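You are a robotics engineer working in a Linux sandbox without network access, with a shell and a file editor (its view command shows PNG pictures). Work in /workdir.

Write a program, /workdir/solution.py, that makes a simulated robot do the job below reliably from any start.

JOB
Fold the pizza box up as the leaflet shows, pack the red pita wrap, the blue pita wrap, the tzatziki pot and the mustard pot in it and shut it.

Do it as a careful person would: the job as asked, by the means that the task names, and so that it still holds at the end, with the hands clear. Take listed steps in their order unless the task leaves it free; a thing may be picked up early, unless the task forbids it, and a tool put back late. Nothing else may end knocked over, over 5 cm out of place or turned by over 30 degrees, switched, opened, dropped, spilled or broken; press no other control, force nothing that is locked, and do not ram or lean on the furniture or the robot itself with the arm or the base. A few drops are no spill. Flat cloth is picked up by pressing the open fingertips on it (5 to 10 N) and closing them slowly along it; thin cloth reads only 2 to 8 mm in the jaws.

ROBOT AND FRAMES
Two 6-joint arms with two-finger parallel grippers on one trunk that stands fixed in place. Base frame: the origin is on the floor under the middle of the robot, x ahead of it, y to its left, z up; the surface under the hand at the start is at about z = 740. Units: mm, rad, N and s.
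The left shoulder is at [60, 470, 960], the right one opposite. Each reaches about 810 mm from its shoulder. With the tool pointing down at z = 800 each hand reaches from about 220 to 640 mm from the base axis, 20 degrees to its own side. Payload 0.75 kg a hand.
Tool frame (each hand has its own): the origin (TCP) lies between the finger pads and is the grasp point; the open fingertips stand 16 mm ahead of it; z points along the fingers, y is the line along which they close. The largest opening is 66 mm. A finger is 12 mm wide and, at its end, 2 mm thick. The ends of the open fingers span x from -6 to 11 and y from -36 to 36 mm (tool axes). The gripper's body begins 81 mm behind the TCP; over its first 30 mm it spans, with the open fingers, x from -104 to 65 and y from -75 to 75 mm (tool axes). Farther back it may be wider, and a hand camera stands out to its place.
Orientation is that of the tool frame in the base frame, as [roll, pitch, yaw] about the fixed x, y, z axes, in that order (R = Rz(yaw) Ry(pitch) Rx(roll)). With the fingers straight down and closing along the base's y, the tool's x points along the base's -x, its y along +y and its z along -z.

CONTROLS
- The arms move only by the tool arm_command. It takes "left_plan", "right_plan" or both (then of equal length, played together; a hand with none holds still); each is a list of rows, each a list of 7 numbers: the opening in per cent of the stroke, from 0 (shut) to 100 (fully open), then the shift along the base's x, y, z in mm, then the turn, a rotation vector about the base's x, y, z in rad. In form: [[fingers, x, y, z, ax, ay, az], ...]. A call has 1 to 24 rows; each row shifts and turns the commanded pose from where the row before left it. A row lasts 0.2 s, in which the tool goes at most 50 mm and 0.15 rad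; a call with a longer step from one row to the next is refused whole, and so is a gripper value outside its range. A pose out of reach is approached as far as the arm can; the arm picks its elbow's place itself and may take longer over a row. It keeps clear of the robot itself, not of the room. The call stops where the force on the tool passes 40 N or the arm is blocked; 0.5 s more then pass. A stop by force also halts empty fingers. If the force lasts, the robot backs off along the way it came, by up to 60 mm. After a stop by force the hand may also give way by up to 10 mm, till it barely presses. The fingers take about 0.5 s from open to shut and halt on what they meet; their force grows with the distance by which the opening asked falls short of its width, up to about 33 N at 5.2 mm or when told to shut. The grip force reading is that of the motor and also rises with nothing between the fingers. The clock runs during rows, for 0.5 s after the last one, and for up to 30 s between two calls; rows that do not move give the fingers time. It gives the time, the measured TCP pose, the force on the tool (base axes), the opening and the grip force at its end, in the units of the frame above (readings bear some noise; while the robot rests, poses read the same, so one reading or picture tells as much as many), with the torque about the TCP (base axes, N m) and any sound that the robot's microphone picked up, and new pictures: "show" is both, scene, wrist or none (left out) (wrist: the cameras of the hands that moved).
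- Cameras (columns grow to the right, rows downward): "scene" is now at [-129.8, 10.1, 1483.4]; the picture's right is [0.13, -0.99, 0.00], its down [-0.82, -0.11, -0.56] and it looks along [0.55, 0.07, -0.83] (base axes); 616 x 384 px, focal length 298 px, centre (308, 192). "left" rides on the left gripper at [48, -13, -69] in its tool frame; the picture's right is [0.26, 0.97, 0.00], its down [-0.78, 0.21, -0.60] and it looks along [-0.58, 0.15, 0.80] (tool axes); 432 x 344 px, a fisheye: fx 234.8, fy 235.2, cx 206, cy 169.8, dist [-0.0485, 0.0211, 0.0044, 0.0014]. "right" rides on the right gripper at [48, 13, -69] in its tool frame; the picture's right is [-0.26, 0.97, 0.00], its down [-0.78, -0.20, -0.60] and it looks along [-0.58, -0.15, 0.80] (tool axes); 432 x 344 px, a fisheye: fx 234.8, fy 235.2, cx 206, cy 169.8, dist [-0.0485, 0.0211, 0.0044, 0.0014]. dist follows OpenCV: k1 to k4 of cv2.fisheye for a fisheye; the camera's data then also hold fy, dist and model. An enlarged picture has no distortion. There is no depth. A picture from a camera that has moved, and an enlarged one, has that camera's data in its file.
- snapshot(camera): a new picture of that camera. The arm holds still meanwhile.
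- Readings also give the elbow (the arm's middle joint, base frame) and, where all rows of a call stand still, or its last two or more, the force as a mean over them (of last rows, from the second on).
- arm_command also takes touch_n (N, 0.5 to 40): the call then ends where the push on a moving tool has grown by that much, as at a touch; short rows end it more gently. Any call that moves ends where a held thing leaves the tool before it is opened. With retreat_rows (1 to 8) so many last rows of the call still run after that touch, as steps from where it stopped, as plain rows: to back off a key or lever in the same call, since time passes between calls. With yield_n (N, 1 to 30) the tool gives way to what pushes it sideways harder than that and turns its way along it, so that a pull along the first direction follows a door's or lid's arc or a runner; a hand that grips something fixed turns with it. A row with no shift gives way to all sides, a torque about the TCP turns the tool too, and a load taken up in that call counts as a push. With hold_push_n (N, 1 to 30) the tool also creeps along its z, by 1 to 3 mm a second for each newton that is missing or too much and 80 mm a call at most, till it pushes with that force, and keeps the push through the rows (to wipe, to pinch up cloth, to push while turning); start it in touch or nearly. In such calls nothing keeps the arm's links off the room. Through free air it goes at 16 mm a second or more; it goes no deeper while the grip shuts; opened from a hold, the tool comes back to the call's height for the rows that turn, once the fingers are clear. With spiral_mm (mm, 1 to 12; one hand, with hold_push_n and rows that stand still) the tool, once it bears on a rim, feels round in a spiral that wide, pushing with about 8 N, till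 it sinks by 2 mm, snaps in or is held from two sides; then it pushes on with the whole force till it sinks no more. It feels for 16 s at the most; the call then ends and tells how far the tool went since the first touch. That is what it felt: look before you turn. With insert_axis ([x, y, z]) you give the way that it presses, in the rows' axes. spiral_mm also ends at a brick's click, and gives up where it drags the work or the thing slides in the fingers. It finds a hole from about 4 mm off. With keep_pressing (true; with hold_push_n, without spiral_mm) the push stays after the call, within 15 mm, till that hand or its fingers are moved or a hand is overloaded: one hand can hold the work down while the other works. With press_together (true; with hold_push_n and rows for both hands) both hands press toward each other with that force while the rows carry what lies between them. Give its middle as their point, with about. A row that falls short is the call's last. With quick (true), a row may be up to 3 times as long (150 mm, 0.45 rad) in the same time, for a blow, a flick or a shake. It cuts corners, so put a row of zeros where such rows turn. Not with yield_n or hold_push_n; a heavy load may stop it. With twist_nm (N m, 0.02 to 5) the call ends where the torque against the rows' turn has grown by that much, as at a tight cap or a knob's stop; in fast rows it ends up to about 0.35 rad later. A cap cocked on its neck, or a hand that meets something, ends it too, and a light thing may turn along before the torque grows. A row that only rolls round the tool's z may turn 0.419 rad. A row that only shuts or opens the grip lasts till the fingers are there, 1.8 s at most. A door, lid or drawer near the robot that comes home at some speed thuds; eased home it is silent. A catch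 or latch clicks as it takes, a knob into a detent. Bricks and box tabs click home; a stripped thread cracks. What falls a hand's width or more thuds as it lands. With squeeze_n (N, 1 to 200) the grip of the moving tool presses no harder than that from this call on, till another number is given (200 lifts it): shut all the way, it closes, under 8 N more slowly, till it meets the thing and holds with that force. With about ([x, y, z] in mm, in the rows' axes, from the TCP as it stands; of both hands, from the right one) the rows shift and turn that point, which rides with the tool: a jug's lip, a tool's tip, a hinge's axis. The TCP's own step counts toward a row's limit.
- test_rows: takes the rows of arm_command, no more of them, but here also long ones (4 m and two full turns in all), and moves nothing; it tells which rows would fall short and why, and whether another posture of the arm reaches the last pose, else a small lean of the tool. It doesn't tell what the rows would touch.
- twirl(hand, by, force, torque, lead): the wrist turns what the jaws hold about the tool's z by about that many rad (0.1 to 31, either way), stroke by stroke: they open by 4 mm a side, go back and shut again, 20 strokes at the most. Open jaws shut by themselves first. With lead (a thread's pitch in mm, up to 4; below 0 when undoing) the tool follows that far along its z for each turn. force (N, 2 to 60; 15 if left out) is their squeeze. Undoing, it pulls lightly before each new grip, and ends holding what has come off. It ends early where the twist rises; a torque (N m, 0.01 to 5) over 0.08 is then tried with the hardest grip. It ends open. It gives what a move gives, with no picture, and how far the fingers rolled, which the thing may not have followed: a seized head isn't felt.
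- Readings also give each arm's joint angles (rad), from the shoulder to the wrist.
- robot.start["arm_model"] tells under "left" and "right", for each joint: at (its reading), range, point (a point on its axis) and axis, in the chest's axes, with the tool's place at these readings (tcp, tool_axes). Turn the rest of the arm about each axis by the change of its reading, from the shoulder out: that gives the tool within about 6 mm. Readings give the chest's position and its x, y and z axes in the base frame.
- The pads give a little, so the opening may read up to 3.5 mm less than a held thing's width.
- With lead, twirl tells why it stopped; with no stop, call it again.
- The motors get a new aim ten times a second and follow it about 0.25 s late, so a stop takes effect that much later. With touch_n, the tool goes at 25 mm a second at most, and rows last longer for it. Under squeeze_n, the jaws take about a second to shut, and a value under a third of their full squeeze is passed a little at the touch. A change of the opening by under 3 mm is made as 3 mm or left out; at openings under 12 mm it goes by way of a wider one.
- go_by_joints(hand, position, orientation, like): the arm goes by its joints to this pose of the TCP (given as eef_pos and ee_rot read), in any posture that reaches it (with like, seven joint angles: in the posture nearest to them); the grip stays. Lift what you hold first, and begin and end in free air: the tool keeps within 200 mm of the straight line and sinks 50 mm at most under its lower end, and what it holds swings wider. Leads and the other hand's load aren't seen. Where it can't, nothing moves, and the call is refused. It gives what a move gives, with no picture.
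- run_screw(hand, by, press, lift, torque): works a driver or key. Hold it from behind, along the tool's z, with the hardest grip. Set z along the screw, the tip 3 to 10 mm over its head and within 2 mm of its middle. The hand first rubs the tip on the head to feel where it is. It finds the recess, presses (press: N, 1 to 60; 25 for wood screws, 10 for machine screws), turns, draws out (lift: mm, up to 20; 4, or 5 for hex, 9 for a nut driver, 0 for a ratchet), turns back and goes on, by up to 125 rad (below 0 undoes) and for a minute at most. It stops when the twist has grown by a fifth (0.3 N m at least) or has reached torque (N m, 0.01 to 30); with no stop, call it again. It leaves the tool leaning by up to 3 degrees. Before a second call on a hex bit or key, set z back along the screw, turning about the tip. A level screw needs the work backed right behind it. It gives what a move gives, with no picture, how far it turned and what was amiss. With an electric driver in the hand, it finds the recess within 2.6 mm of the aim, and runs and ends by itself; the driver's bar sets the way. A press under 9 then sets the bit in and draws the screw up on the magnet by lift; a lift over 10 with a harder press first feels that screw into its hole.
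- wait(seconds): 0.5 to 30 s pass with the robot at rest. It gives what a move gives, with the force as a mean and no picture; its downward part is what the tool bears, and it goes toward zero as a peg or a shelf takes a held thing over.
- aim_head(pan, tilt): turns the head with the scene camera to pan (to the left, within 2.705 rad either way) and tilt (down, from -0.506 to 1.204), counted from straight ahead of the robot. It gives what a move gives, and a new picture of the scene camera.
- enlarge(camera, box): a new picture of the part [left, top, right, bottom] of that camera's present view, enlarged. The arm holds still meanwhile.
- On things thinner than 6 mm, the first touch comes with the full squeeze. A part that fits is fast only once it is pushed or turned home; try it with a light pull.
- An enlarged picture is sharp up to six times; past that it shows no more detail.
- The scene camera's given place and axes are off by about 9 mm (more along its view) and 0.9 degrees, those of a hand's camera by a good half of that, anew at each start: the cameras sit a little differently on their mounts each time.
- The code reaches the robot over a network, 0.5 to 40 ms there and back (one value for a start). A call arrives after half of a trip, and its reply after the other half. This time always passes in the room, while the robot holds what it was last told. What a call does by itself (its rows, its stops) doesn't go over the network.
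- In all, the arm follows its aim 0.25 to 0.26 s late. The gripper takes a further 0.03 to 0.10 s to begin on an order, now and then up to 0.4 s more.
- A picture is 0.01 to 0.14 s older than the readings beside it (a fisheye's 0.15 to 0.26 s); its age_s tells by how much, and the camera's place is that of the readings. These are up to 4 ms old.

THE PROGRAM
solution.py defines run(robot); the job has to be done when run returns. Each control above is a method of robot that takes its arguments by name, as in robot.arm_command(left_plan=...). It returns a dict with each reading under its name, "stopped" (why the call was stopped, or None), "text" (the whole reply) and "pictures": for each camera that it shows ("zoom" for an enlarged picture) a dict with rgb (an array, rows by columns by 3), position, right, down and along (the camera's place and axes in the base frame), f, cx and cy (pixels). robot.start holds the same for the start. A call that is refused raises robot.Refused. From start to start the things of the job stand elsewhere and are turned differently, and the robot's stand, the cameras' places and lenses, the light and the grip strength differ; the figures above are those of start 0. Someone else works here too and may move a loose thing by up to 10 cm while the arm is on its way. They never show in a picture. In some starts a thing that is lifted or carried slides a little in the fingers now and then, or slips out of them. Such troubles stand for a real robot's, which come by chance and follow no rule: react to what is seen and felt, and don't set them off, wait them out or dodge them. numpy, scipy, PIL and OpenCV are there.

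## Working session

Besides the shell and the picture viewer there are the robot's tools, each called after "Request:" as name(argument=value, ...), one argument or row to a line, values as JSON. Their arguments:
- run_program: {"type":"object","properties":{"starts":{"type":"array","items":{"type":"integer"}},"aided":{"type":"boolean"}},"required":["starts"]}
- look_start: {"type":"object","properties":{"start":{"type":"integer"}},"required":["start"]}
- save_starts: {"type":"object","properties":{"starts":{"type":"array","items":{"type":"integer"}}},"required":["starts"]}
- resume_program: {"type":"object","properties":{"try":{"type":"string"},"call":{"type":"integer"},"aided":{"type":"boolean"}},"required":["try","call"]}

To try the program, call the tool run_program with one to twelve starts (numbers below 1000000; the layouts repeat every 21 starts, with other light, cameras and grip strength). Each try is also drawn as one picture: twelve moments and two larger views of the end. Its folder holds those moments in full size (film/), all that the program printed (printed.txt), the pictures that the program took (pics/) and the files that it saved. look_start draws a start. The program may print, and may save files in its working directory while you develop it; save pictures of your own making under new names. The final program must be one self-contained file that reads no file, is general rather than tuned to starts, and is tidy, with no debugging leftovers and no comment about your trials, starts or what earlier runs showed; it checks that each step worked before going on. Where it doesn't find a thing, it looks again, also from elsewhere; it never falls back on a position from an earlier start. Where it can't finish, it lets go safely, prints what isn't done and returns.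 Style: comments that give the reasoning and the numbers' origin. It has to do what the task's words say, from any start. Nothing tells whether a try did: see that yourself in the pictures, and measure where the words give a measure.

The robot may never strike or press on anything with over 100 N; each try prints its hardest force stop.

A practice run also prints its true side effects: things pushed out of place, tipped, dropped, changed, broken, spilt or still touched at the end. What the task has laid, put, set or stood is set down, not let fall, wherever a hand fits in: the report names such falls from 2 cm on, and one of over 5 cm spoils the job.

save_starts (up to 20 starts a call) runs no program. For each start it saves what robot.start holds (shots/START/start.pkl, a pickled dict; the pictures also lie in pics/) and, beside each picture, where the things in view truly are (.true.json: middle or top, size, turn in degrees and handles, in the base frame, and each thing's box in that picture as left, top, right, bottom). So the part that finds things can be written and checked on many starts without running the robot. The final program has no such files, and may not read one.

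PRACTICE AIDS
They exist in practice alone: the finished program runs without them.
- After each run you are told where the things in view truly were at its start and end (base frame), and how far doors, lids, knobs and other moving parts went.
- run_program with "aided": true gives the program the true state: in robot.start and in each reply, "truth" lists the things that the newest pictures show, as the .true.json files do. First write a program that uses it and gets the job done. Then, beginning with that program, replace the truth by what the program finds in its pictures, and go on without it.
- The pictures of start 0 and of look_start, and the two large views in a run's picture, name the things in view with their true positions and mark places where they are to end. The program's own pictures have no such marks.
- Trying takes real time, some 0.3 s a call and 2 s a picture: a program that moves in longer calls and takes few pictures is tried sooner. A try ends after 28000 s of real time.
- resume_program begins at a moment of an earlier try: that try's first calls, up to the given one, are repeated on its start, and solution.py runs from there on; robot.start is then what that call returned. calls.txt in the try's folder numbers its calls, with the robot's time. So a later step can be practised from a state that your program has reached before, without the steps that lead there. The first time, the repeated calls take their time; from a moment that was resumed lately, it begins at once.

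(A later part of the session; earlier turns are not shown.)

```bash
cd /workdir; cat src/g_fold.py
```

```text
# ------------------------------------------------------------------------------ folding
#
# A crease that was held for 7 s springs back to 0.6 of the angle it was bent to, so each panel
# is bent far past upright. A fresh crease takes up to 8 N at the panel's edge, which would
# move the box, so the other hand holds it.

SETTING_TIME = 7
# For each panel that is pried off the table: the hand, a point of the crease, the panel's
# width there, how far inside the crease the inner finger stands, and the outer finger.
PRIES = {'near side': ('left', (-101.5, 0), 49.7, 10, 1),
         'far side': ('left', (101.5, 45), 49.7, 8, 1),
         'wall top': ('left', (0, 155.7), 55.3, 6.3, 1),
         'near wing': ('right', (-97, -290), 39.7, 12, -1),
         'far wing': ('right', (97, -290), 39.7, 12, -1),
         'lid flap': ('right', (0, -358.6), 41.9, 12, -1)}
TRAY = {name: 90 for name in CREASES if name.endswith(('side', 'ear', 'top', 'front wall', 'inner wall'))}
ON_BACK_WALL = 0, -146
ROLL = 85, 174; FLAP = 122; SKIP = []  #D
SIGN = {'near': -1, 'far': 1, 'front': 1, 'back': -1}


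class Folder(Carrier):
    """The leaflet's steps."""

    def expect(self, angles, spread=8):
        self.state.update(angles)
        self.watch.loose.update(dict.fromkeys(angles, spread))

    def fix(self, angles):
        """Take creases as known that can no longer move."""
        self.state.update(angles)
        self.watch.loose = {name: spread for name, spread in self.watch.loose.items() if name not in angles}

    def read(self, *names, low=-60, high=130):
        """Measure creases in a new picture."""
        self.watch.look({name: np.arange(low, high, 3.0) for name in names})
        self.watch.loose.update(dict.fromkeys(names, 6))

    def confirm(self, name, least):
        if self.angle(name) < least:
            raise Setback(f'the {name} stands at only {self.angle(name):.0f} degrees')

    def look_around(self):
        self.arms.park(*SIDE, height=240)
        # From here the scene camera has the whole table in view.
        self.watch.aim_head(0.08, 0.95)
        self.watch.survey()

    def move_to(self, place):
        self.withdraw(*SIDE)
        self.watch.look()
        self.clear_way([place, LID_PLACE])
        for _ in range(3):
            if self.off_place(place) > 10:
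                self.drag(place)
        if self.off_place(place) > 16:
            raise Setback('the box does not slide into place')

    def settle_at(self, place):
        """Work drifts the box; 16 mm is what the arms' reach allows."""
        self.watch.look()
        if self.off_place(place) > 16:
            self.move_to(place)

    def pry(self, name):
        """Lift a panel that lies flat, too thin to get a finger under. One fingertip stands on the
        card inside the crease and the other on the table against the panel's edge. The jaws
        squeeze, too lightly to buckle it, and roll up about the inner tip, so that the edge
        rides on the outer pad; the crease gives way between them."""
        hand, crease, width, inside, outer = PRIES[name]
        arms, out, crease, span = self.arms, PANELS[name].out, vec(*crease, 0), width + inside

        def at(roll, z, shift, press=0, pull=0, gap=span, asked=None):
            c, s = np.cos(rad(roll)), np.sin(rad(roll))
            return self.aim(crease + out * (shift - inside) + UP * z, axes(out * s - UP * c, outer * (out * c + UP * s)),
                            gap if asked is None else asked, -UP * press - out * pull, TIP - EY * outer * gap / 2)

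        def tip(finger):
            return self.where(hand, TIP + EY * finger * outer * arms.gap(hand) / 2) - crease

        # Feel the table with the outer tip, 7 mm off the edge, then the card with the inner one.
        self.reach(**{hand: lambda: at(-6, 11.4, 7)})
        log = f'pry {name} {wrist_check(self, hand)}'  #D
        arms.go(hand, at(-6, 5.8, 7), at(-6, 5.8, 7, 14), step=3)
        table = tip(1)[2]
        arms.go(hand, *(at(roll, 2.4, 7, 14) for roll in (-2.5, 0, 0)), step=3, swing=0.03)
        card = tip(-1)[2]
        level = deg(np.arcsin((table - card) / span)) - 0.1
        log += f' zo={table:.1f} zi={card:.1f} out={tip(1) @ out - width:.1f}'  #D
        # Slide the outer tip along the table up to the edge.
        arms.go(hand, at(level - 2, card + 2, 7, 4), at(level - 2, card + 2, -2, 4, 2), step=2, swing=0.03)
        for pull in (4, 6, 8):
            log += f' {tip(1) @ out - width:.1f}/{tip(1)[2] - table:.1f}'  #D
            if tip(1) @ out - width > -0.5:
                arms.go(hand, at(level - 2, card + 2, -2, 4, pull), step=2)
        shift = tip(1) @ out - width
        arms.go(hand, at(level - 2, card + 2, shift, 12, 3), at(level, card, shift, 23, 12), swing=0.02)

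        def pinch(roll, gap=span):
            return at(roll, card, shift, 23, 6 if again else 12, gap, asked=span - 22)

        # At first the edge sits on the very end of the pad and creeps off it, so the first bend is
        # small and brief. It leaves the edge some mm up, for a second bend with a safer hold.
        wide = min(STROKE, span + 6)
        bends = [(False, 15, 22, 9, 1), (True, 8, 38, 16, 3)]
        for again, squeeze, bend, rows, time in bends[int(self.angle(name) > 7):]:
            if again:
                level += 1
                arms.go(hand, at(level, card, shift, 12, 0, wide), at(level, card, shift, 23, 0, wide), swing=0.06)
            arms.go(hand, *[pinch(level)] * 4, step=2, squeeze_n=squeeze)
            for _ in range(5):
                before = arms.gap(hand)
                arms.wait(0.5)
                if before - arms.gap(hand) < 0.3:
                    break
            log += f' | seat d={-tip(-1) @ out:.0f} g={arms.gap(hand)}'  #D
            for _ in range(0 if again else 4):
                # Both tips have to be down, or the outer one slips over the edge.
                outer_up, inner_up = tip(1)[2] - table, tip(-1)[2] - card
                log += f' {outer_up:.1f}/{inner_up:.1f}'  #D
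                if outer_up < 0.15 and inner_up < 0.25:
                    break
                level -= np.clip(1.3 * deg((outer_up - inner_up) / span), -0.7, 0.7)
                arms.go(hand, pinch(level), pinch(level))
            arms.go(hand, *(pinch(roll, span - again * roll / 6) for roll in np.linspace(level, bend, rows + 1)[1:]), swing=0.07)
            log += f' [{bend}: g={arms.gap(hand)} d={-tip(-1) @ out:.0f}'  #D
            arms.wait(time)
            log += f' {arms.gap(hand)}]'  #D
            # The inner tip stays where it is while the jaws open.
            gaps = [*np.arange(arms.gap(hand) + 4, wide - 2, 5), wide]
            arms.go(hand, Aim(push=-8 * UP), *(at(bend, card, shift, 8, 0, gap) for gap in gaps))
            log += ' ' + peek(self, name)  #D
        note(arms, log)  #D
        arms.go(hand, *(at(roll, card + dz, 0, gap=STROKE) for roll, dz in ((bend, 0), (bend, 10), (0.6 * bend, 50))),
                squeeze_n=200)
        arms.park(hand)
        self.expect({name: 25})
        self.read(name, low=0, high=60)

    def raise_edge(self, name, least=18):
        for _ in range(3):
            if self.angle(name) < least:
                if name.endswith('wing'):
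                    self.square_lid()
                self.pry(name)
        self.confirm(name, least)

    def square_lid(self):
        """Work on the wings swings the lid about the pinned tray, in the end out of the arm's reach.
        A finger against the end of the pried flap swings it back."""
        def at(x):
            return self.aim((np.sign(way) * (x - 90), -381, 6), tool((1, 0)))

        self.watch.look()
        way = self.errand(-381 * EY, LID_PLACE)[0]
        if abs(way) > 16:
            self.reach(right=lambda: at(-12))
            self.arms.go('right', at(abs(way) + 2), step=4)
            note(self.arms, 'square', way, self.arms.lag('right'), vec(self.arms.reply['right_wrist_force']))  #D
            self.withdraw('right')
            self.watch.look()

    def stroke(self, hand, name, spot, R, finger, sink, start, end, force, most, tolerance):
        """Bend a pried panel over to the angle end with the inside of one finger on its free edge,
        pushing harder, up to most, till it is there. Hold it and let it back."""
        arms = self.arms

        def at(angle, force=0, inward=0):
            aim = self.on(name, {name: angle}, spot, R, force, finger, 60, sink)
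            return aim._replace(push=aim.push - box_frame(self.state)[0] @ placed(name, {name: angle})[0] @ PANELS[name].out * inward)

        def outside():
            return at(start)._replace(p=at(start).p + box_frame(self.state)[0] @ PANELS[name].out * 10)

        self.reach(**{hand: outside})
        # While the panel is low, a push towards the crease keeps the finger against its edge.
        arms.go(hand, *(at(angle, np.interp(angle, (start, start + 20, 130, end), (1.5, 3.5, 5, force)),
                           np.interp(angle, (50, 70), (5, 0))) for angle in [*range(start, end, 6), end]), step=6)
        for _ in range(8):
            push = arms.aim[hand].push
            short = arms.lag(hand) @ unit(push)
            if short < tolerance or norm(push) >= most:
                break
            arms.go(hand, *[Aim(push=push + unit(push) * np.clip(1.2 * short, 2, 6))] * 2)
        note(arms, f'stroke {name} short={short:.1f} F={norm(push):.0f} {peek(self, name)}')  #D
        arms.wait(SETTING_TIME)
        arms.go(hand, *(at(angle) for angle in range(end, int(0.5 * end), -12)), step=8)
        arms.lift(hand, 60)
        arms.park(hand)

    def side_tool(self, side):
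        return tool((-1, 0), (0, -1), 15 if side == 'far' else 0)

    def pry_side(self, side):
        self.settle_at(TRAY_PLACE)
        self.raise_edge(side + ' side')

    def fold_side(self, side):
        name, sign = side + ' side', SIGN[side]
        self.pry_side(side)
        self.hold((0, -90))
        self.stroke('left', name, (sign * 151.2, 50), self.side_tool(side), -sign, 15, 22, 163, 14, 30, 0.7)
        # Bent that far, the wall sets its ears on the flat card and so turns them outwards.
        self.expect({name: 95, side + ' front ear': -40, side + ' back ear': -40})
        self.read(name, low=0)
        self.confirm(name, 78)

    def fold_ear(self, side, end):
        """Turn an ear in with one finger, while the other finger backs the side wall."""
        arms, wall, name, sx, sy = self.arms, side + ' side', f'{side} {end} ear', SIGN[side], SIGN[end]
        # The hand leans more for the far back ear, which it would not reach otherwise.
        lean = ((0.5, -0.87), 22) if name == 'far back ear' else ((1, 0), 8)
        bend, gap = (138 if end == 'front' else 152), 56

        def at(angle, wall_angle, force=0, off=0):
            # The fingers sink as they go, so that their friction keeps the tray down. If it
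            # tipped backwards, a back ear would catch on the edge of the back wall.
            spot = sx * np.interp(angle, (-50, 30), (133, 124)), sy * 144
            angles = {wall: wall_angle, name: angle}
            wall_R, wall_t = placed(wall, angles)
            for heading in rad(np.arange(75, -70, -1)):
                R = tool(sy * vec(sx * np.sin(heading), sy * np.cos(heading)), *lean)
                p, normal = against(name, angles, spot, R, sy, gap)
                other = (p - normal * off + finger_points(-sy, gap) @ R.T - wall_t) @ wall_R
                if other[sx * other[:, 0] < 151.2, 2].min() < CARD + off:
                    break
            return self.on(name, angles, spot, R, force, sy, gap, off=off)

        self.settle_at(TRAY_PLACE)
        self.read(name)
        start, upright = int(min(self.angle(name), 50)) - 10, self.angle(wall)
        self.hold((0, -90) if end == 'front' else (0, -290))
        self.reach(left=lambda: at(start, upright, off=8))
        # The wall is drawn out to 84 degrees: past 93, the ear's corner catches on the floor.
        arms.go('left', *(at(angle, np.interp(angle, (start, start + 35), (upright, 84)), 1.5)
                          for angle in [*range(start + 10, bend, 10), bend]), step=6)
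        note(arms, f'ear {name} from {start} {upright:.0f} lag={arms.lag("left")} {peek(self, name)}')  #D
        arms.wait(SETTING_TIME)
        arms.go('left', *(at(angle, np.interp(angle, (60, 110), (96, 86))) for angle in range(bend, 60, -12)), step=8)
        arms.lift('left', 60)
        self.withdraw(*(('left',) if end == 'front' else SIDE))
        self.expect({name: 82, wall: 85})
        self.read(name)
        self.confirm(name, 62)

    def straighten_side(self, side):
        """Nudge a side wall upright, so that its ear stands behind the rising front wall."""
        name, sign = side + ' side', SIGN[side]

        def at(angle, force=0):
            return self.on(name, {name: angle}, (sign * 151.2, 60), self.side_tool(side), force, -sign, 60, 15)

        self.reach(left=lambda: at(68))
        self.arms.go('left', at(80), *[at(95, 3)] * 3, step=4)
        self.arms.go('left', at(80), step=4)
        self.arms.lift('left', 60)
        self.expect({name: 90})

    def raise_front(self):
        """Take the pried inner wall between the jaws and pull the front wall up by it."""
        arms = self.arms

        def scoop(y, z):
            return self.aim((0, y, z), axes(vec(0, -1, -1), vec(0, 1, -1)), 26, point=TIP + 13 * EY)

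        def grip(wall, curl, gap):
            # The lower pad stays on the card while the jaws are open.
            R, t = placed('inner wall', {'front wall': wall, 'wall top': 0.4 * curl, 'inner wall': 0.6 * curl})
            point = TIP + EY * max(gap - CARD, 0) / 2
            return self.aim(R @ vec(0, 196, CARD / 2) + t, axes(-R[:, 1], -R[:, 2]), gap, point=point)

        self.settle_at(TRAY_PLACE)
        if self.angle('front wall') < 8:
            self.raise_edge('wall top', 8)
            self.settle_at(TRAY_PLACE)
        self.hold((0, -30), flipped=True)
        for side in ('near', 'far'):
            self.straighten_side(side)
        self.reach(left=lambda: scoop(222, 4))
        arms.go('left', scoop(199, 3.5), step=4)
        arms.go('left', scoop(199, 10), scoop(196, 18), grip(0, 45, 26), step=4)
        arms.go('left', *(grip(0, 45, gap) for gap in (20, 14, 8, 0, 0, 0)), step=4)
        note(arms, f'front grip {arms.gap("left")} {peek(self, "inner wall")}')  #D
        arms.go('left', *(grip(wall, np.interp(wall, (0, 60, 94), (45, 20, 10)), 0) for wall in range(4, 95, 6)),
                step=6, swing=0.06)
        note(arms, f'front raised {arms.gap("left")} {arms.lag("left")} {peek(self, "front wall")}')  #D
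        arms.wait(SETTING_TIME)
        arms.go('left', *(grip(wall, 10, 0) for wall in range(88, 55, -6)), *[Aim(gap=20)] * 3, step=6, swing=0.06)
        self.withdraw('left')
        self.expect({'front wall': 49, 'wall top': 10, 'inner wall': 20})
        self.read('front wall', low=0)
        if self.angle('front wall') < 35:
            self.read('front wall', 'wall top', low=0, high=60)
        self.confirm('front wall', 35)

    def roll_front(self):
        """Roll the inner wall over the ears with the leading finger, then pinch it home against the
        other finger, which stays outside the front wall."""
        arms = self.arms

        def at(wall, curl, gap=50, moment=0, off=0):
            # Two creases share the curl, and whichever gives first takes most of it. Only a push
            # close to them loads the wall top's enough more to make sure that it is that one.
            spot, top = np.interp(curl, (ROLL[0], ROLL[0] + 25), (ROLL[1], 198)), np.interp(curl, (13, 100, 150), (0, 70, 85))
            angles, R = {'front wall': wall, 'wall top': top, 'inner wall': curl - top}, tool((0, 1), (0, -1), np.interp(curl, (35, 90), (20, 0)))
            if gap is None:
                gap = 110 - (against('inner wall', angles, (0, spot), R, -1)[0] + R @ TIP)[1]
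            return self.on('inner wall', angles, (0, spot), R, 1000 * moment / (spot - 155.7), -1, gap, off=off)

        def astride(gap, z, asked=None, force=0):
            return self.aim((0, 109 - gap / 2, z), tool((0, 1)), gap if asked is None else asked, -UP * force)

        self.hold((0, -30), flipped=True)
        self.reach(left=lambda: at(53, 10, off=12))
        arms.go('left', *(at(53 + 37 * k, 10 + 20 * k, moment=0.12 * k) for k in np.linspace(0, 1, 9)), step=5)
        arms.go('left', *(at(90, curl, moment=0.27) for curl in range(35, 86, 5)), step=3)
        note(arms, f'creased {arms.lag("left")} {vec(arms.reply["left_wrist_force"])} {peek(self, "")}')  #D
        arms.go('left', *(at(90, curl, moment=0.25) for curl in range(90, 111, 4)), step=5)
        arms.go('left', *(at(90, curl, None, 0.13 if curl > 130 else 0.25) for curl in (114, 120, 128, 136, 143, 150)), step=5)
        note(arms, f'rolled {arms.lag("left")} {peek(self, "")}')  #D
        arms.go('left', astride(34, 18), astride(39, 11), astride(39, 8), step=4)
        arms.go('left', *(astride(gap, z) for gap, z in ((35, 8), (31, 8), (27, 8), (23, 8), (19, 9), (15, 10))),
                *[astride(9, 11, 0)] * 4)
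        arms.wait(2)
        # Sliding down in a light grip, the pads draw the tabs into their slots.
        arms.go('left', *[astride(9, 11, 0)] * 3, squeeze_n=8)
        arms.go('left', astride(9, 3.2, 0, 8), *[astride(9, 3.2, 0, 14)] * 3, step=2)
        note(arms, f'rubbed {arms.gap("left")} {self.where("left")} {peek(self, "")}')  #D
        home = arms.gap('left') < 14
        arms.go('left', *[astride(9, 8, 46)] * 4, squeeze_n=200)
        arms.lift('left', 70)
        if not home:
            raise Setback('the inner wall does not go home')
        self.withdraw(*SIDE)
        self.fix(TRAY)
        self.watch.look()

    def latch(self):
        """Press the rolled wall down, so that its two tabs are right home in the floor."""
        def at(z, force=0):
            return self.aim((0, 102.5, z), tool((1, 0)), 0, -UP * force)

        self.reach(left=lambda: at(62))
        self.arms.go('left', at(53), at(52, 14), *[at(51, 24)] * 3, step=3)
        note(self.arms, f'press {self.where("left")} {peek(self, "")}')  #D
        self.arms.lift('left', 40)
        self.arms.park('left')
        if self.arms.clicks < 2:
            raise Setback('the tabs have not both clicked')

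    def on_front(self, tipped, force=0, off=0):
        """The left fingertips on the outside of the front wall of the tipped tray."""
        R, t = placed('floor', {'tipped': tipped})
        return self.aim(R @ vec(0, 109.6 + off, 34) + t, tool((0, 1), (0, -1), 45), 0, -R[:, 1] * force)

    def tip_up(self):
        """Fold the back wall up by tipping the tray onto it. The lid stays flat on the table, where
        its wings and flap can be pried, and the left hand pins the box by the tray's top."""
        arms = self.arms
        if self.held_at != ON_BACK_WALL:
            self.settle_at(LID_PLACE)
            self.hold(ON_BACK_WALL, flipped=True)
        self.read('tipped', low=0, high=100)
        start = min(int(self.angle('tipped')), 85)
        self.reach(self.tallest() + 70, left=lambda: self.on_front(start, off=10))
        arms.go('left', self.on_front(start), *[self.on_front(start, 8)] * 2, step=4)
        arms.go('left', *(self.on_front(angle, 8) for angle in [*range(start + 5, 90, 5), 90]), step=10)
        self.expect({'tipped': 90})
        self.read('tipped', low=0, high=100)
        self.confirm('tipped', 75)
        self.held_at = 'left'
        self.recover()

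    def recover(self):
        """A stop by force ends all pushing. While the tray is tipped, one hand has to go on pinning."""
        if self.held_at == 'left' and self.tipped():
            self.arms.go('left', self.on_front(90, 24)._replace(p=None, R=None))
            self.withdraw('right')
        elif self.held_at == ON_BACK_WALL:
            self.arms.go('right', Aim(push=-24 * UP))
            self.withdraw('left')
        else:
            super().recover()

    def fold_wing(self, side):
        """Fold a wing past upright, so that it passes inside the side wall."""
        name, sign = side + ' wing', SIGN[side]
        self.raise_edge(name)
        self.square_lid()
        self.stroke('right', name, (sign * 138.2, -240), tool((1, 0), (0, 1), 25), sign, 10, 30, 168, 8, 18, 1)
        self.expect({name: 100})
        self.read(name, low=0)
        # Against the lid, the camera sees little of the near wing but whether it sticks out.
        self.confirm(name, 86 if side == 'far' else 60)
        self.fix({name: np.clip(self.angle(name), 92, 104)})

    def fold_flap(self):
        """Fold the flap short of upright: pressing against the front wall, it keeps the lid shut."""
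        self.raise_edge('lid flap')
        self.stroke('right', 'lid flap', (0, -400.5), tool((0, 1)), -1, 10, 30, FLAP, 6, 10, 1.5)
        self.expect({'lid flap': 72})
        self.read('lid flap', low=0)
        self.confirm('lid flap', 58)
        self.fix({'lid flap': self.angle('lid flap')})

    def let_go_safely(self):
        for step in (self.recover, self.lower_tray) if self.tipped() else (self.recover,):
            with suppress(Setback):
                step()
        with suppress(Setback):
            self.withdraw(*SIDE)

    def lower_tray(self):
        """Let the tray down again, with the lid pinned so that it cannot fall."""
        def on_lid(tilt, force=0, angle=0):
            R = leaning((0.3, 0.95), tilt)
            return self.aim((0, -106.5 - 95 * np.cos(rad(angle)), on_card(R) + 95 * np.sin(rad(angle))), R, 0, -UP * force)

        arms = self.arms
        if self.tipped():
            self.reach(right=lambda: on_lid(35, angle=5))
            arms.go('right', on_lid(35), on_lid(35, 15), step=6)
            arms.go('left', *(self.on_front(angle, 3) for angle in range(90, -1, -5)), self.on_front(0, off=15), step=8)
            self.held_at = None
            self.fix({'tipped': 0})
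            self.expect({'back wall': 25, 'lid': -2}, 3)
            note(arms, f'lowered {peek(self, "")}')  #D
            # The lid rises after the fingers, and its flap would catch a leaning hand.
            arms.go('right', *(on_lid(tilt, 6) for tilt in range(35, -1, -5)),
                    *(on_lid(0, 0, angle) for angle in range(0, 50, 5)), step=5)
        arms.park(*SIDE, height=self.tallest() + 45)
        self.read('back wall', low=0, high=70)

    def on_lid(self, swing, force=0, off=0):
        """The right fingertips on the outside of the lid, far enough from its end to leave the left
        hand room. The swing is the back wall's angle plus the lid's: 180 degrees when shut."""
        angles = {'back wall': min(swing, 90), 'lid': max(swing - 90, 0)}
        spot = 0, np.interp(swing, (60, 100), (-348, -320))
        return self.on('lid', angles, spot, leaning((0.3, 0.95), 45), force, off=off)

    def swing_lid(self, start, end, force=2, step=5):
        self.arms.go('right', *(self.on_lid(swing, force) for swing in [*np.arange(start, end, 4), end]), step=step)
        note(self.arms, f'lid {end} {self.arms.lag("right")} {peek(self, "")}')  #D

    def before_flap(self, y, z):
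        """The shut left fingers, leaning so that the side of their wedge is an upright face, and
        30 mm off the middle to miss the right hand's camera."""
        return self.aim((30, y, z), tool((0, 1), (0, -1), 25))

    def tuck_flap(self):
        """Carry the flap's edge in along its arc, over the front wall, and lower it behind that. The
        fingertip ends 5 mm above the wall and 7 mm inside it."""
        arms, arc = self.arms, ((135, 100), (131, 86), (124, 74), (114, 64), (102, 58), (91, 57))
        arms.cross({'left': self.before_flap(160, 104)}, 70)
        arms.go('left', self.before_flap(144, 104), step=4)
        arms.trim('left')
        arms.go('left', *(self.before_flap(y, z) for y, z in arc), step=4)
        note(arms, f'tuck {arms.lag("left")} {peek(self, "")}')  #D
        arms.move({'left': [self.before_flap(y, 57) for y in (91, 91, 91, 93, 96)],
                   'right': [self.on_lid(swing, 3) for swing in (162, 165, 168, 170, 172)]}, step=3)
        note(arms, f'tucked {arms.lag("left")} {arms.lag("right")} {peek(self, "")}')  #D
        arms.go('left', self.before_flap(110, 62), self.before_flap(170, 90), step=10)
        arms.park('left')

    def raise_lid(self):
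        """Swing the lid up for the first time, while the left hand holds the tray by its front wall.
        The lid's crease is fresh and stiff, so the back wall stands up before it gives."""
        def behind_lid():
            aim = self.on_lid(start, off=15)
            return aim._replace(p=aim.p - box_frame(self.state)[0] @ EY * 40)

        arms, start = self.arms, self.angle('back wall') + self.angle('lid')
        self.settle_tray()
        self.grip_wall()
        self.reach(self.tallest() + 45, right=behind_lid)
        arms.go('right', self.on_lid(start, off=15), step=8)
        self.swing_lid(start, 120, 1, 10)
        # The hand leaves low and outwards, since the flap now hangs over it.
        arms.go('left', *[self.on_wall(30)] * 3, self.on_wall(30, 38), self.before_flap(160, 70),
                step=10, squeeze_n=200)
        self.swing_lid(120, 159)

    def regain_lid(self):
        """Take up a lid that has sprung back. Both creases now give alike, and a back wall that lags
        sets the wings down on the ears; so the push starts just above it and slides out later."""
        def at(share, spot=-176, force=2, off=0):
            angles = dict(zip(('back wall', 'lid'), start + share * (vec(90, 69) - start)))
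            return self.on('lid', angles, (0, spot), leaning((0.3, 0.95), 58 - 13 * share), force, off=off)

        start = values(self.state, ('back wall', 'lid'))
        self.reach(self.tallest() + 45, right=lambda: at(0, force=0, off=25))
        self.arms.go('right', *(at(share) for share in np.linspace(0, 1, 8)), step=3)
        note(self.arms, f'regained {self.arms.lag("right")} {peek(self, "")}')  #D
        self.arms.go('right', at(1, -320), step=6)
        note(self.arms, f'slid {self.arms.lag("right")} {peek(self, "")}')  #D

    def shut(self):
        arms = self.arms
        self.read('back wall', 'lid', low=-3, high=94)
        (self.raise_lid if self.angle('lid') < 20 else self.regain_lid)()
        self.held_at = 'right'
        # This is where the lid springs to if it gets loose.
        self.expect({'back wall': 54, 'lid': 54})
        for _ in range(3):
            if SKIP and SKIP.pop(): arms.park('left'); self.swing_lid(159, 172)  #D
            else:  #D
             self.tuck_flap()
            self.swing_lid(172, 179, step=4)
            # A flap that stays outside holds the fingertips 8 mm up.
            if arms.lag('right')[2] > -4.5:
                break
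            arms.go('right', self.on_lid(170), self.on_lid(155), self.on_lid(159, 2), step=5)
        else:
            raise Setback('the flap does not go in')
        arms.go('right', *[self.on_lid(180, 6)] * 4)
        arms.wait(SETTING_TIME)
        note(arms, f'lid pressed {self.where("right")} {peek(self, "")}')  #D
        arms.go('right', *(self.on_lid(swing) for swing in range(180, 99, -10)), step=8)
        self.held_at = None
        arms.park(*SIDE, height=260)
        arms.wait(10)
        if spot_thing(self.watch.table(), self.state, 'tzatziki pot') is not None:
            raise Setback('the lid does not stay down')
        self.expect({'back wall': 88, 'lid': 92}, 2)
        self.read('lid', low=30, high=96)
        angles(arms, 'END')  #D
        self.confirm('lid', 84)
```

```bash
cd /workdir; cat src/e_bench.py src/h_run.py src/z_debug.py src/d_watch.py
```

```text
# ------------------------------------------------------------------------------ touching the box

def finger_points(finger, gap):
    """Points along the edges of one finger (1 or -1, its side along the tool's y) or of the shut
    pair (0), in tool axes. A finger is a wedge that widens from its tip."""
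    back = np.arange(0, 60, 1.5)
    thick = 2 + 0.39 * back
    ys = (finger * gap / 2 + 0 * thick, finger * (gap / 2 + thick)) if finger else (-thick, thick)
    return np.vstack([np.c_[2 + a * (5 + 0.3 * back), y, 16 - back] for a in (-1, 0, 1) for y in ys])


def against(name, angles, spot, R, finger=0, gap=0, sink=0):
    """Where in the box frame the TCP is when a finger touches a panel's outer face, its tip over
    a spot of the flat blank, and the way that it then pushes. With sink, the spot is on the
    free edge and the finger bears on that edge, its tip so much lower."""
    panel_R, panel_t = placed(name, angles)
    points, normal = finger_points(finger, gap) @ R.T, panel_R[:, 2]
    target = panel_R @ vec(*spot, 0) + panel_t
    p = target - R @ (TIP + EY * finger * gap / 2)
    if sink:
        p = p + R[:, 2] * min(sink, (p + points)[:, 2].min() - 3) / -R[2, 2]
        level, offsets = unit(normal * (1, 1, 0)), points + p - target
        p = p - level * (offsets[np.abs(offsets[:, 2]) < 2] @ level).max()
    flat, corners = (points + p - panel_t) @ panel_R, PANELS[name].corners
    over = ((flat[:, :2] > corners.min(0) - 0.1) & (flat[:, :2] < corners.max(0) + 0.1)).all(1)
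    depth = flat[over, 2].max() if over.any() else 0
    return p - normal * (max(depth, 0) if sink else depth), normal


def on_card(R):
    """Height of the shut fingertips' middle when their lowest corner stands on flat card."""
    return CARD + 5 * abs(R[2, 0]) + 2 * abs(R[2, 1])


# Where the box's floor is to lie, and from which Y to which that matters.
Place = namedtuple('Place', 'x y ends')
# Where the box's floor lies while its tray is folded and while its lid is: there both arms
# reach all that they must with their wrists off the platform and off the leaflet.
TRAY_PLACE, LID_PLACE = Place(405, 146, (150, -150)), Place(413, 80, (100, -300))


class Bench:
    """What all steps share: poses in the box's frame, holding and dragging it, trying again."""

    def __init__(self, robot):
        self.state = {'x': 400.0, 'y': 100.0, 'yaw': 0.0}   # about the table's middle, till it is seen
        self.arms = Arms(robot, self.state)
        self.watch = Watch(self.arms)
        self.held_at = None     # where the right hand pins the box to the table

    def aim(self, p, R, gap=0, push=NO_PUSH, point=TIP):
        """The aim that puts a point of the tool at p. All is given in the box frame."""
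        box_R, origin = box_frame(self.state)
        return Aim(origin + box_R @ (vec(p) - R @ point), box_R @ R, gap, box_R @ push)

    def on(self, name, angles, spot, R, force=0, finger=0, gap=0, sink=0, off=0):
        """The aim that has a finger push on a panel (see against), or stay off it by some mm."""
        p, normal = against(name, angles, spot, R, finger, gap, sink)
        return self.aim(p - normal * off, R, gap, normal * force, point=np.zeros(3))

    def where(self, hand, point=TIP):
        """Where a point of the tool is in the box frame."""
        (p, R), (box_R, origin) = self.arms.pose(hand), box_frame(self.state)
        return (p + R @ point - origin) @ box_R

    def angle(self, name):
        return self.state.get(name, 0)

    def tipped(self):
        """Whether the tray stands on its back wall."""
        return self.angle('tipped') > 45

    def tallest(self):
        return max(face[1][:, 2].max() for face in faces(self.state, UP).values()) - TABLE

    def reach(self, height=130, **goals):
        """Bring hands down to goals on the box, each given as a function. A loose box may be moved
        while they are on their way, so it is looked at again before they come down."""
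        first = {hand: goal() for hand, goal in goals.items()}
        self.arms.cross(first, height)
        if self.held_at is None:
            self.watch.look()
            if any(norm(goal().p - first[hand].p) > 15 for hand, goal in goals.items()):
                raise Setback('the box was moved')
        self.arms.descend({hand: goal() for hand, goal in goals.items()})

    def hold(self, spot, flipped=False):
        """Pin the box down with the right fingertips, leaning out of the left hand's way."""
        if self.held_at == spot:
            return
        self.let_go()
        R = leaning((0.3, 0.95), 32) @ turn(UP, 180) if flipped else leaning((0.3, 0.95), 35)
        self.reach(right=lambda: self.aim((*spot, 12), R))
        # 24 N is as hard as it can press without the joints' friction tripping the 40 N stop.
        self.arms.go('right', *(self.aim((*spot, on_card(R)), R, 0, -UP * force) for force in (0, 24, 24)), step=6)
        self.held_at = spot
        self.watch.look()

    def let_go(self):
        if self.held_at not in (None, 'left'):
            self.held_at = None
            self.arms.lift('right', 30)

    def errand(self, spot, place):
        """How far, and which way, a spot of the box has to go for the box to lie square at a place."""
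        R, origin = box_frame(self.state)
        return vec(place.x, place.y, TABLE) + spot - origin - R @ spot

    def off_place(self, place):
        return max(norm(self.errand(EY * y, place)) for y in place.ends)

    def drag(self, place):
        """Slide the box to a place, a fingertip on its floor and one on its lid. The pads grip the
        card little better than the card grips the table and so slip, which the camera makes up for."""
        arms, spots = self.arms, {'left': [(0, 30), (0, -20)], 'right': [(30, -250), (0, -320), (70, -220)]}

        def at(spot, R, dz):
            return self.aim((*spot, on_card(R) + dz), box_frame(self.state)[0].T @ R)

        def ease(hand, spot, R):
            low, way = at(spot, R, 0).p, self.errand(vec(*spot, 0), place)
            free = min(min(slack(hand, p, R), surroundings(p, R)[0] / 100)
                       for p in (low, low + 120 * UP, low + 1.25 * way, low + way + 120 * UP))
            # A finger that leans into its way digs in.
            return min(free, 0.12) - 0.15 * max(R[:, 2] @ unit(way), 0) + 0.1 * -R[2, 2]

        tools = {hand: [leaning((ahead, -0.8 * SIDE[hand]), tilt) for tilt in (0, 10, 20, 30) for ahead in (0.6, 0)]
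                 for hand in SIDE}
        touch = {hand: max(product(spots[hand], tools[hand]), key=lambda entry: ease(hand, *entry)) for hand in SIDE}
        self.reach(left=lambda: at(*touch['left'], 10), right=lambda: at(*touch['right'], 10))
        arms.move({hand: [at(*touch[hand], -1), Aim(push=-11 * UP), Aim()] for hand in SIDE}, step=4)
        for hand in SIDE:
            arms.aim[hand] = arms.aim[hand]._replace(p=arms.pose(hand)[0])
        note(arms, 'drag', *[(self.where(h), touch[h][1][:, 2]) for h in SIDE])  #D
        for _ in range(9):
            ways = {hand: self.errand(self.where(hand) * (1, 1, 0), place) for hand in SIDE}
            longest = max(map(norm, ways.values()))
            share = 45 / max(longest, 45)
            if longest < 5 or any(slack(hand, arms.aim[hand].p + share * way, arms.aim[hand].R) < -0.05
                                  or norm(self.where(hand)[:2] - touch[hand][0]) > 40 for hand, way in ways.items()):
                break
            # Short legs keep the tips near their arcs while the box turns. Each also pushes
            # along its way with what the table's friction takes.
            arms.move({hand: [Aim(push=6 * way / longest - 11 * UP), Aim(arms.aim[hand].p + share * way), Aim()]
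                       for hand, way in ways.items()}, step=7)
            note(arms, ' leg', *[(ways[h][:2], arms.lag(h), vec(arms.reply[h + '_wrist_force'])) for h in SIDE])  #D
            self.state.update(zip(('x', 'y', 'yaw'), (1 - 0.8 * share) * values(self.state, ('x', 'y', 'yaw'))
                                  + 0.8 * share * vec(place.x, place.y, 0)))
            self.watch.look()
        arms.move({hand: [Aim(arms.pose(hand)[0] + UP * dz, push=NO_PUSH) for dz in (2, 30)] for hand in SIDE}, step=12)
        arms.park(*SIDE)
        self.watch.look()

    def on_wall(self, gap, rise=0):
        """The left fingers either side of the folded tray's front wall."""
        return self.aim((0, 103.2, 38 + rise), tool((0, 1)), gap, point=np.zeros(3))

    def grip_wall(self):
        self.reach(left=lambda: self.on_wall(30, 36))
        self.arms.go('left', self.on_wall(30), step=6)
        self.arms.go('left', *[self.on_wall(0)] * 6, squeeze_n=25)
        self.held_at = 'left'
        note(self.arms, f'wall grip {self.arms.gap("left")}')  #D
        # The doubled wall reads 8 or 9 mm.
        if not 5 < self.arms.gap('left') < 14:
            raise Setback('the front wall is not in the hand')
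        self.watch.look()

    def release_wall(self):
        arms = self.arms
        arms.go('left', *[Aim(gap=30, push=NO_PUSH)] * 3, Aim(arms.aim['left'].p + 46 * UP), step=10, squeeze_n=200)
        self.held_at = None
        arms.park('left')

    def shift_tray(self, place):
        """Slide the folded box to a place by its front wall."""
        self.grip_wall()
        self.state.update(x=place.x, y=place.y, yaw=0.0)
        self.arms.go('left', self.on_wall(0), Aim(), step=5, swing=0.02)
        self.release_wall()
        self.watch.look()

    def withdraw(self, *hands):
        """Let go, draw the fingers back along themselves and park."""
        if ('left' if self.held_at == 'left' else 'right') in hands:
            self.held_at = None
        for hand in hands:
            aim = self.arms.aim[hand]
            if aim.p[2] < TABLE + 120 or aim.push.any():
                opening = [Aim(gap=self.arms.gap(hand) + 12)] * 3 * bool(self.arms.gap(hand) > aim.gap + 2)
                self.arms.go(hand, Aim(push=NO_PUSH), *opening, Aim(aim.p - aim.R[:, 2] * 70), step=10, squeeze_n=200)
        self.arms.park(*hands, height=130 if self.tipped() else max(130, self.tallest() + 45))

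    def recover(self):
        self.withdraw(*SIDE)

    def insist(self, what, step, *arguments, tries=4):
        """Do a step, which checks its own result, again till it has worked."""
        for attempt in range(tries):
            try:
                if attempt:
                    self.recover()
                note(self.arms, '==', what); mark(self, what)  #D
                return step(*arguments)
            except Setback as setback:
                print(f'{what}: {setback}')
                note(self.arms, 'SETBACK', what, str(setback)[:200])  #D
        raise Stuck(what)


def steps(job):
    """The job in order: what each step does, the step and its arguments."""
    sides = 'near', 'far'
    return [('look the blank over', job.look_around),
            ('make room', job.move_to, TRAY_PLACE),
            *((f'lift the {side} side', job.pry_side, side) for side in sides),
            *((f'fold the {side} side', job.fold_side, side) for side in sides),
            *((f'fold the {side} {end} ear', job.fold_ear, side, end) for end in ('front', 'back') for side in sides),
            ('raise the front wall', job.raise_front),
            ('roll the front wall over', job.roll_front),
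            ('latch the tabs', job.latch),
            ('fold the back wall', job.tip_up),
            *((f'lift the {name}', job.raise_edge, name) for name in ('lid flap', 'far wing', 'near wing')),
            *((f'fold the {side} wing', job.fold_wing, side) for side in ('far', 'near')),
            ('fold the lid flap', job.fold_flap),
            ('lower the tray', job.lower_tray),
            *((f'pack the {name}', job.pack, name) for name in THINGS),
            ('shut the lid', job.shut)]


def run(robot):
    job = Folder(robot)
    job = resumed(job)  #D
    todo = steps(job)
    todo = rest(todo)  #D
    try:
        while todo:
            job.insist(*todo[0])
            todo.pop(0)
    except Stuck:
        job.let_go_safely()
        print('Not done:', ', '.join(step[0] for step in todo))
    finally:  #D
        dump()  #D


import pickle as _pickle
np.set_printoptions(precision=1, suppress=True, linewidth=200)
_LOG, _TRUTH = [], {}
def _short(n): return ''.join(w[0] for w in n.split()[:-1]).upper() + n.split()[-1]
def _out(*a):
    with open('out.txt', 'a') as f: f.write(' '.join(f'{x:.1f}' if isinstance(x, float) else str(x) for x in a) + '\n')
def record(arms, control, arguments, reply):
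    slim = {k: v for k, v in reply.items() if k != 'text'}
    _LOG.append(dict(name=control, kw=arguments, r=slim, t=arms.reply['time_s'], aim={h: tuple(a) for h, a in arms.aim.items()}, state=dict(arms.state)))
    for x in reply.get('truth') or []:
        n = x['name'].replace('pizza box ', '').replace('left', 'far').replace('right', 'near').replace('lid wing', 'wing')
        _TRUTH[n] = dict(x, i=len(_LOG))
    if reply.get('heard'): note(arms, 'HEARD', reply['heard'])
    if reply.get('stopped'): note(arms, 'STOP', reply['stopped'][:150])
def note(arms, *a, quiet=False):
    if not (quiet and len(a) == 1): _out(f"#{len(_LOG)} {arms.reply['time_s']:.0f}s", *a)
def report(watch, share, creases):
    s = watch.state; b = _TRUTH.get('pizza box'); fresh = {n: x for n, x in _TRUTH.items() if x['i'] == len(_LOG)}
    e = vec(s['x'] - b['centre'][0], s['y'] - b['centre'][1], s['yaw'] - b['yaw'] % 360 + 180) if 'pizza box' in fresh and b['tilt'] < 5 else ''
    t = lambda n: f"/{fresh[n]['now']:.0f}" if n in fresh else ''
    note(watch.arms, ' look' + '!' * bool(creases), vec(s['x'], s['y'], s['yaw']), f'q={share:.2f}', e,
         *[f"{_short(n)}={s.get(n, 0):.0f}{t(n)}" for n in CREASES + ['tipped'] if n in creases or (n in fresh and abs(fresh[n]['now'] - s.get(n, 0) - s.get('tipped', 0) * (n == 'back wall')) > 9)])
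def dump(): _pickle.dump(_LOG, open('log.pkl', 'wb'))
def truth_of(name, place):
    t = _TRUTH.get(name)
    if not t or place is None: return ''
    return f"err {place[:2] - t['centre'][:2]} {(place[2] - t['yaw']) % 180 - 90 if 'wrap' in name else 0:.0f} z={t['centre'][2]} tilt={t['tilt']}"
def angles(arms, tag=''):
    note(arms, ' ', tag, *[f"{_short(n)}={x['now']:.0f}" for n, x in _TRUTH.items() if x['i'] == len(_LOG) and abs(x.get('now', 0)) > 4])
def peek(job, name):
    if not job.arms.robot.start.get('truth'): return ''
    job.watch.box_picture(job.state)
    return ' '.join(f"{_short(n)}={x['now']:.0f}" for n, x in _TRUTH.items() if x['i'] == len(_LOG) and 'now' in x and (n == name or (not name and abs(x['now']) > 4)))
def wrist_check(job, hand):
    s, (q,) = fit([job.watch.from_hand(hand)], job.state, {'x': 4, 'y': 4, 'yaw': 0.5}, (25, 16, 10, 6, 4))
    return f"wrist={values(s, ('x', 'y', 'yaw')) - values(job.state, ('x', 'y', 'yaw'))} q={q:.1f}"
RESUME, UNTIL, FROM, _MARKS, _AT = None, None, None, {}, {}
def mark(job, what):
    robot, job.arms.robot = job.arms.robot, None
    reply, job.arms.reply = job.arms.reply, {k: v for k, v in job.arms.reply.items() if k != 'pictures'}
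    scene = job.watch.scene; job.watch.scene = None
    if scene: _MARKS['scene'] = scene.data
    if what in [s[0] for s in steps(job)]: _AT['step'] = what
    _MARKS[len(_LOG)] = _pickle.dumps(_plain((_AT['step'], what, {k: v for k, v in vars(job).items() if k not in ('arms', 'watch')}, vars(job.arms), {k: v for k, v in vars(job.watch).items() if k != 'arms'})))
    job.arms.robot, job.arms.reply, job.watch.scene = robot, reply, scene
    if what not in [s[0] for s in steps(job)]: note(job.arms, 'MARK', what)
    _pickle.dump(_MARKS, open('marks.pkl', 'wb'))
def _plain(x):
    if isinstance(x, Aim): return ('AIM', *x)
    if isinstance(x, dict): return {k: _plain(v) for k, v in x.items()}
    if isinstance(x, tuple): return tuple(_plain(v) for v in x)
    return x
def _typed(x):
    if isinstance(x, tuple) and len(x) == 5 and isinstance(x[0], str) and x[0] == 'AIM': return Aim(*x[1:])
    if isinstance(x, dict): return {k: _typed(v) for k, v in x.items()}
    if isinstance(x, tuple): return tuple(_typed(v) for v in x)
    return x
def resumed(job):
    if RESUME:
        folder, n = RESUME; M = _pickle.load(open(f'/workdir/runs/{folder}/marks.pkl', 'rb')); robot = job.arms.robot
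        _AT['step'], _AT['what'], a, b, c = _typed(_pickle.loads(M[n]))
        vars(job).update(a); vars(job.arms).update(b); vars(job.watch).update(c)
        job.arms.robot = robot; job.arms.state = job.watch.state = job.state; job.watch.scene = Picture('scene', M['scene'])
        _LOG.extend([None] * n)
        if FROM: _AT['step'] = _AT['what'] = FROM
    return job
def rest(todo):
    names = [s[0] for s in todo]
    todo = todo[names.index(_AT['step']) if RESUME else 0:names.index(UNTIL) + 1 if UNTIL else None]
    if RESUME and _AT['what'] != _AT['step']: todo[0] = (todo[0][0], getattr(todo[0][1].__self__, _AT['what']))
    return todo


# ------------------------------------------------------------------------------ watching

class Watch:
    """Keeps the state up to date with the cameras."""

    def __init__(self, arms):
        self.arms, self.state = arms, arms.state
        self.loose = {}     # for each crease that may have moved, by about how much
        self.scene = self.white = None
        self.hand_white = {}

    def aim_head(self, pan, tilt):
        self.scene = Picture('scene', self.arms.call('aim_head', pan=pan, tilt=tilt)['pictures']['scene'])
        self.white = table_white(self.scene, self.state)

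    def enlarged(self, points, margin):
        """A picture of the part of the scene that holds the points, with a margin in mm."""
        around = vec(points)[:, None] + margin * vec([1, 1, 0], [1, -1, 0], [-1, 1, 0], [-1, -1, 0])
        uv = self.scene.project(around.reshape(-1, 3), self.scene.pose(self.state))
        size = self.scene.size
        half = size / 2 * np.clip((np.ptp(uv, axis=0) / size).max(), 1 / 6, 1)     # sharp up to six times
        middle = np.clip((uv.min(0) + uv.max(0)) / 2, half, size - half)
        reply = self.arms.call('enlarge', camera='scene', box=[int(v) for v in (*(middle - half), *(middle + half))])
        return Picture('scene', reply['pictures']['zoom']).balance(self.white)

    def from_hand(self, hand):
        picture = Picture(hand, self.arms.call('snapshot', camera=hand)['pictures'][hand], self.arms.reply)
        return picture.balance(self.hand_white[hand]) if hand in self.hand_white else picture

    def table(self):
        return self.enlarged([(x, y, TABLE) for x in (200, 760) for y in (-560, 660)], 0)

    def box_picture(self, state):
        return self.enlarged(np.vstack([face[1] for face in faces(state, UP).values()]), 35)

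    def follow(self, state, creases):
        """Fit the box from a first guess to a new picture, after reading off the creases named, each
        from its candidate angles. Keeps the result, and says so, only if most of the outline fits."""
        picture, spread = self.box_picture(state), {'x': 8, 'y': 8, 'yaw': 2, **self.loose}
        state, (share,) = fit([picture], state, spread, (16, 10, 6, 4, 3, 3))
        if creases:
            for name in 2 * list(creases):
                state[name] = crease_angle(picture, state, name, creases[name])
            state, (share,) = fit([picture], state, spread, (10, 6, 4, 3, 3))
        if share > 0.64:
            self.state.update(state)
        report(self, share, creases)  #D
        return share > 0.64

    def look(self, creases=()):
        """Bring the box's place up to date. If it is not where it was, search the whole table."""
        if not self.follow(self.state, creases):
            found = search_box(self.table(), self.state, self.state['yaw'] + np.arange(-40, 41, 4))
            if not self.follow(found, creases):
                raise Setback('the box is not to be seen as expected')

    def survey_poses(self, hand, count=14):
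        """Poses over the hand's part of the table, leaning and rolled every way so that each
        joint's offset shows, from which its camera sees much of the blank's outline."""
        start = self.arms.robot.start
        camera = Picture(hand, start['pictures'][hand], start)
        outline = np.vstack([points for name, (_, points, _) in faces(self.state, UP).items()
                             if name.endswith(('side', 'ear', 'wing', 'flap', 'inner wall'))])
        draw, poses = np.random.default_rng(0).uniform, []
        for roll in np.linspace(-110, 110, count):
            best = (0,)
            for _ in range(60):
                p = vec(draw(290, 540), draw(-20, 330) if hand == 'left' else draw(-300, 60), TABLE + draw(90, 190))
                out = unit((p - SHOULDER[hand]) * (1, 1, 0))
                across = np.cross(UP, out)
                R = axes(out * draw(-0.1, 0.8) + across * draw(-0.5, 0.5) - UP, across) @ turn(UP, roll)
                if min(slack(hand, p + UP * dz, R) for dz in (0, 40)) > 0.1 and min(surroundings(p, R)) > 0:
                    camera.joints = inverse(hand, p, R)
                    uv = camera.project(outline, camera.pose({}))
                    # The fingers hide most of the picture's lower half.
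                    best = max(best, (draw(0.6, 1) * (camera.shows(uv, 15) & (uv[:, 1] < 200)).sum(), p, R),
                               key=lambda entry: entry[0])
            if best[0]:
                poses.append(Aim(*best[1:], STROKE))
        return poses

    def survey(self):
        """Calibrate cameras and arms on the flat blank. It has to lie still meanwhile."""
        self.state.update(search_box(self.table(), self.state, range(-180, 180, 4)))
        arms, scene, views = self.arms, [self.box_picture(self.state)], []
        self.state.update(fit(scene, self.state, {'x': 10, 'y': 10, 'yaw': 3}, (25, 16, 10))[0])
        for hand in SIDE:
            pictures = []
            for pose in self.survey_poses(hand):
                arms.cross({hand: pose}, 130)
                arms.go(hand, pose, Aim(), Aim())
                pictures.append(self.from_hand(hand))
            arms.park(hand)
            self.hand_white[hand] = hand_white(pictures, self.state)
            views += [picture.balance(self.hand_white[hand]) for picture in pictures]
        scene.append(self.box_picture(self.state))
        state, shares = calibrate(scene, views, self.state)
        note(arms, 'survey', vec(shares).round(1), *[deg(values(state, OFFSET[h])) for h in SIDE])  #D
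        if min(shares[:2]) < 0.6 or np.percentile(shares[2:], 25) < 0.5:
            raise Setback('the pictures of the blank do not agree')
        self.state.update(state)
        for hand in SIDE:
            arms.aim[hand] = Aim(*arms.pose(hand), *arms.aim[hand][2:])
```

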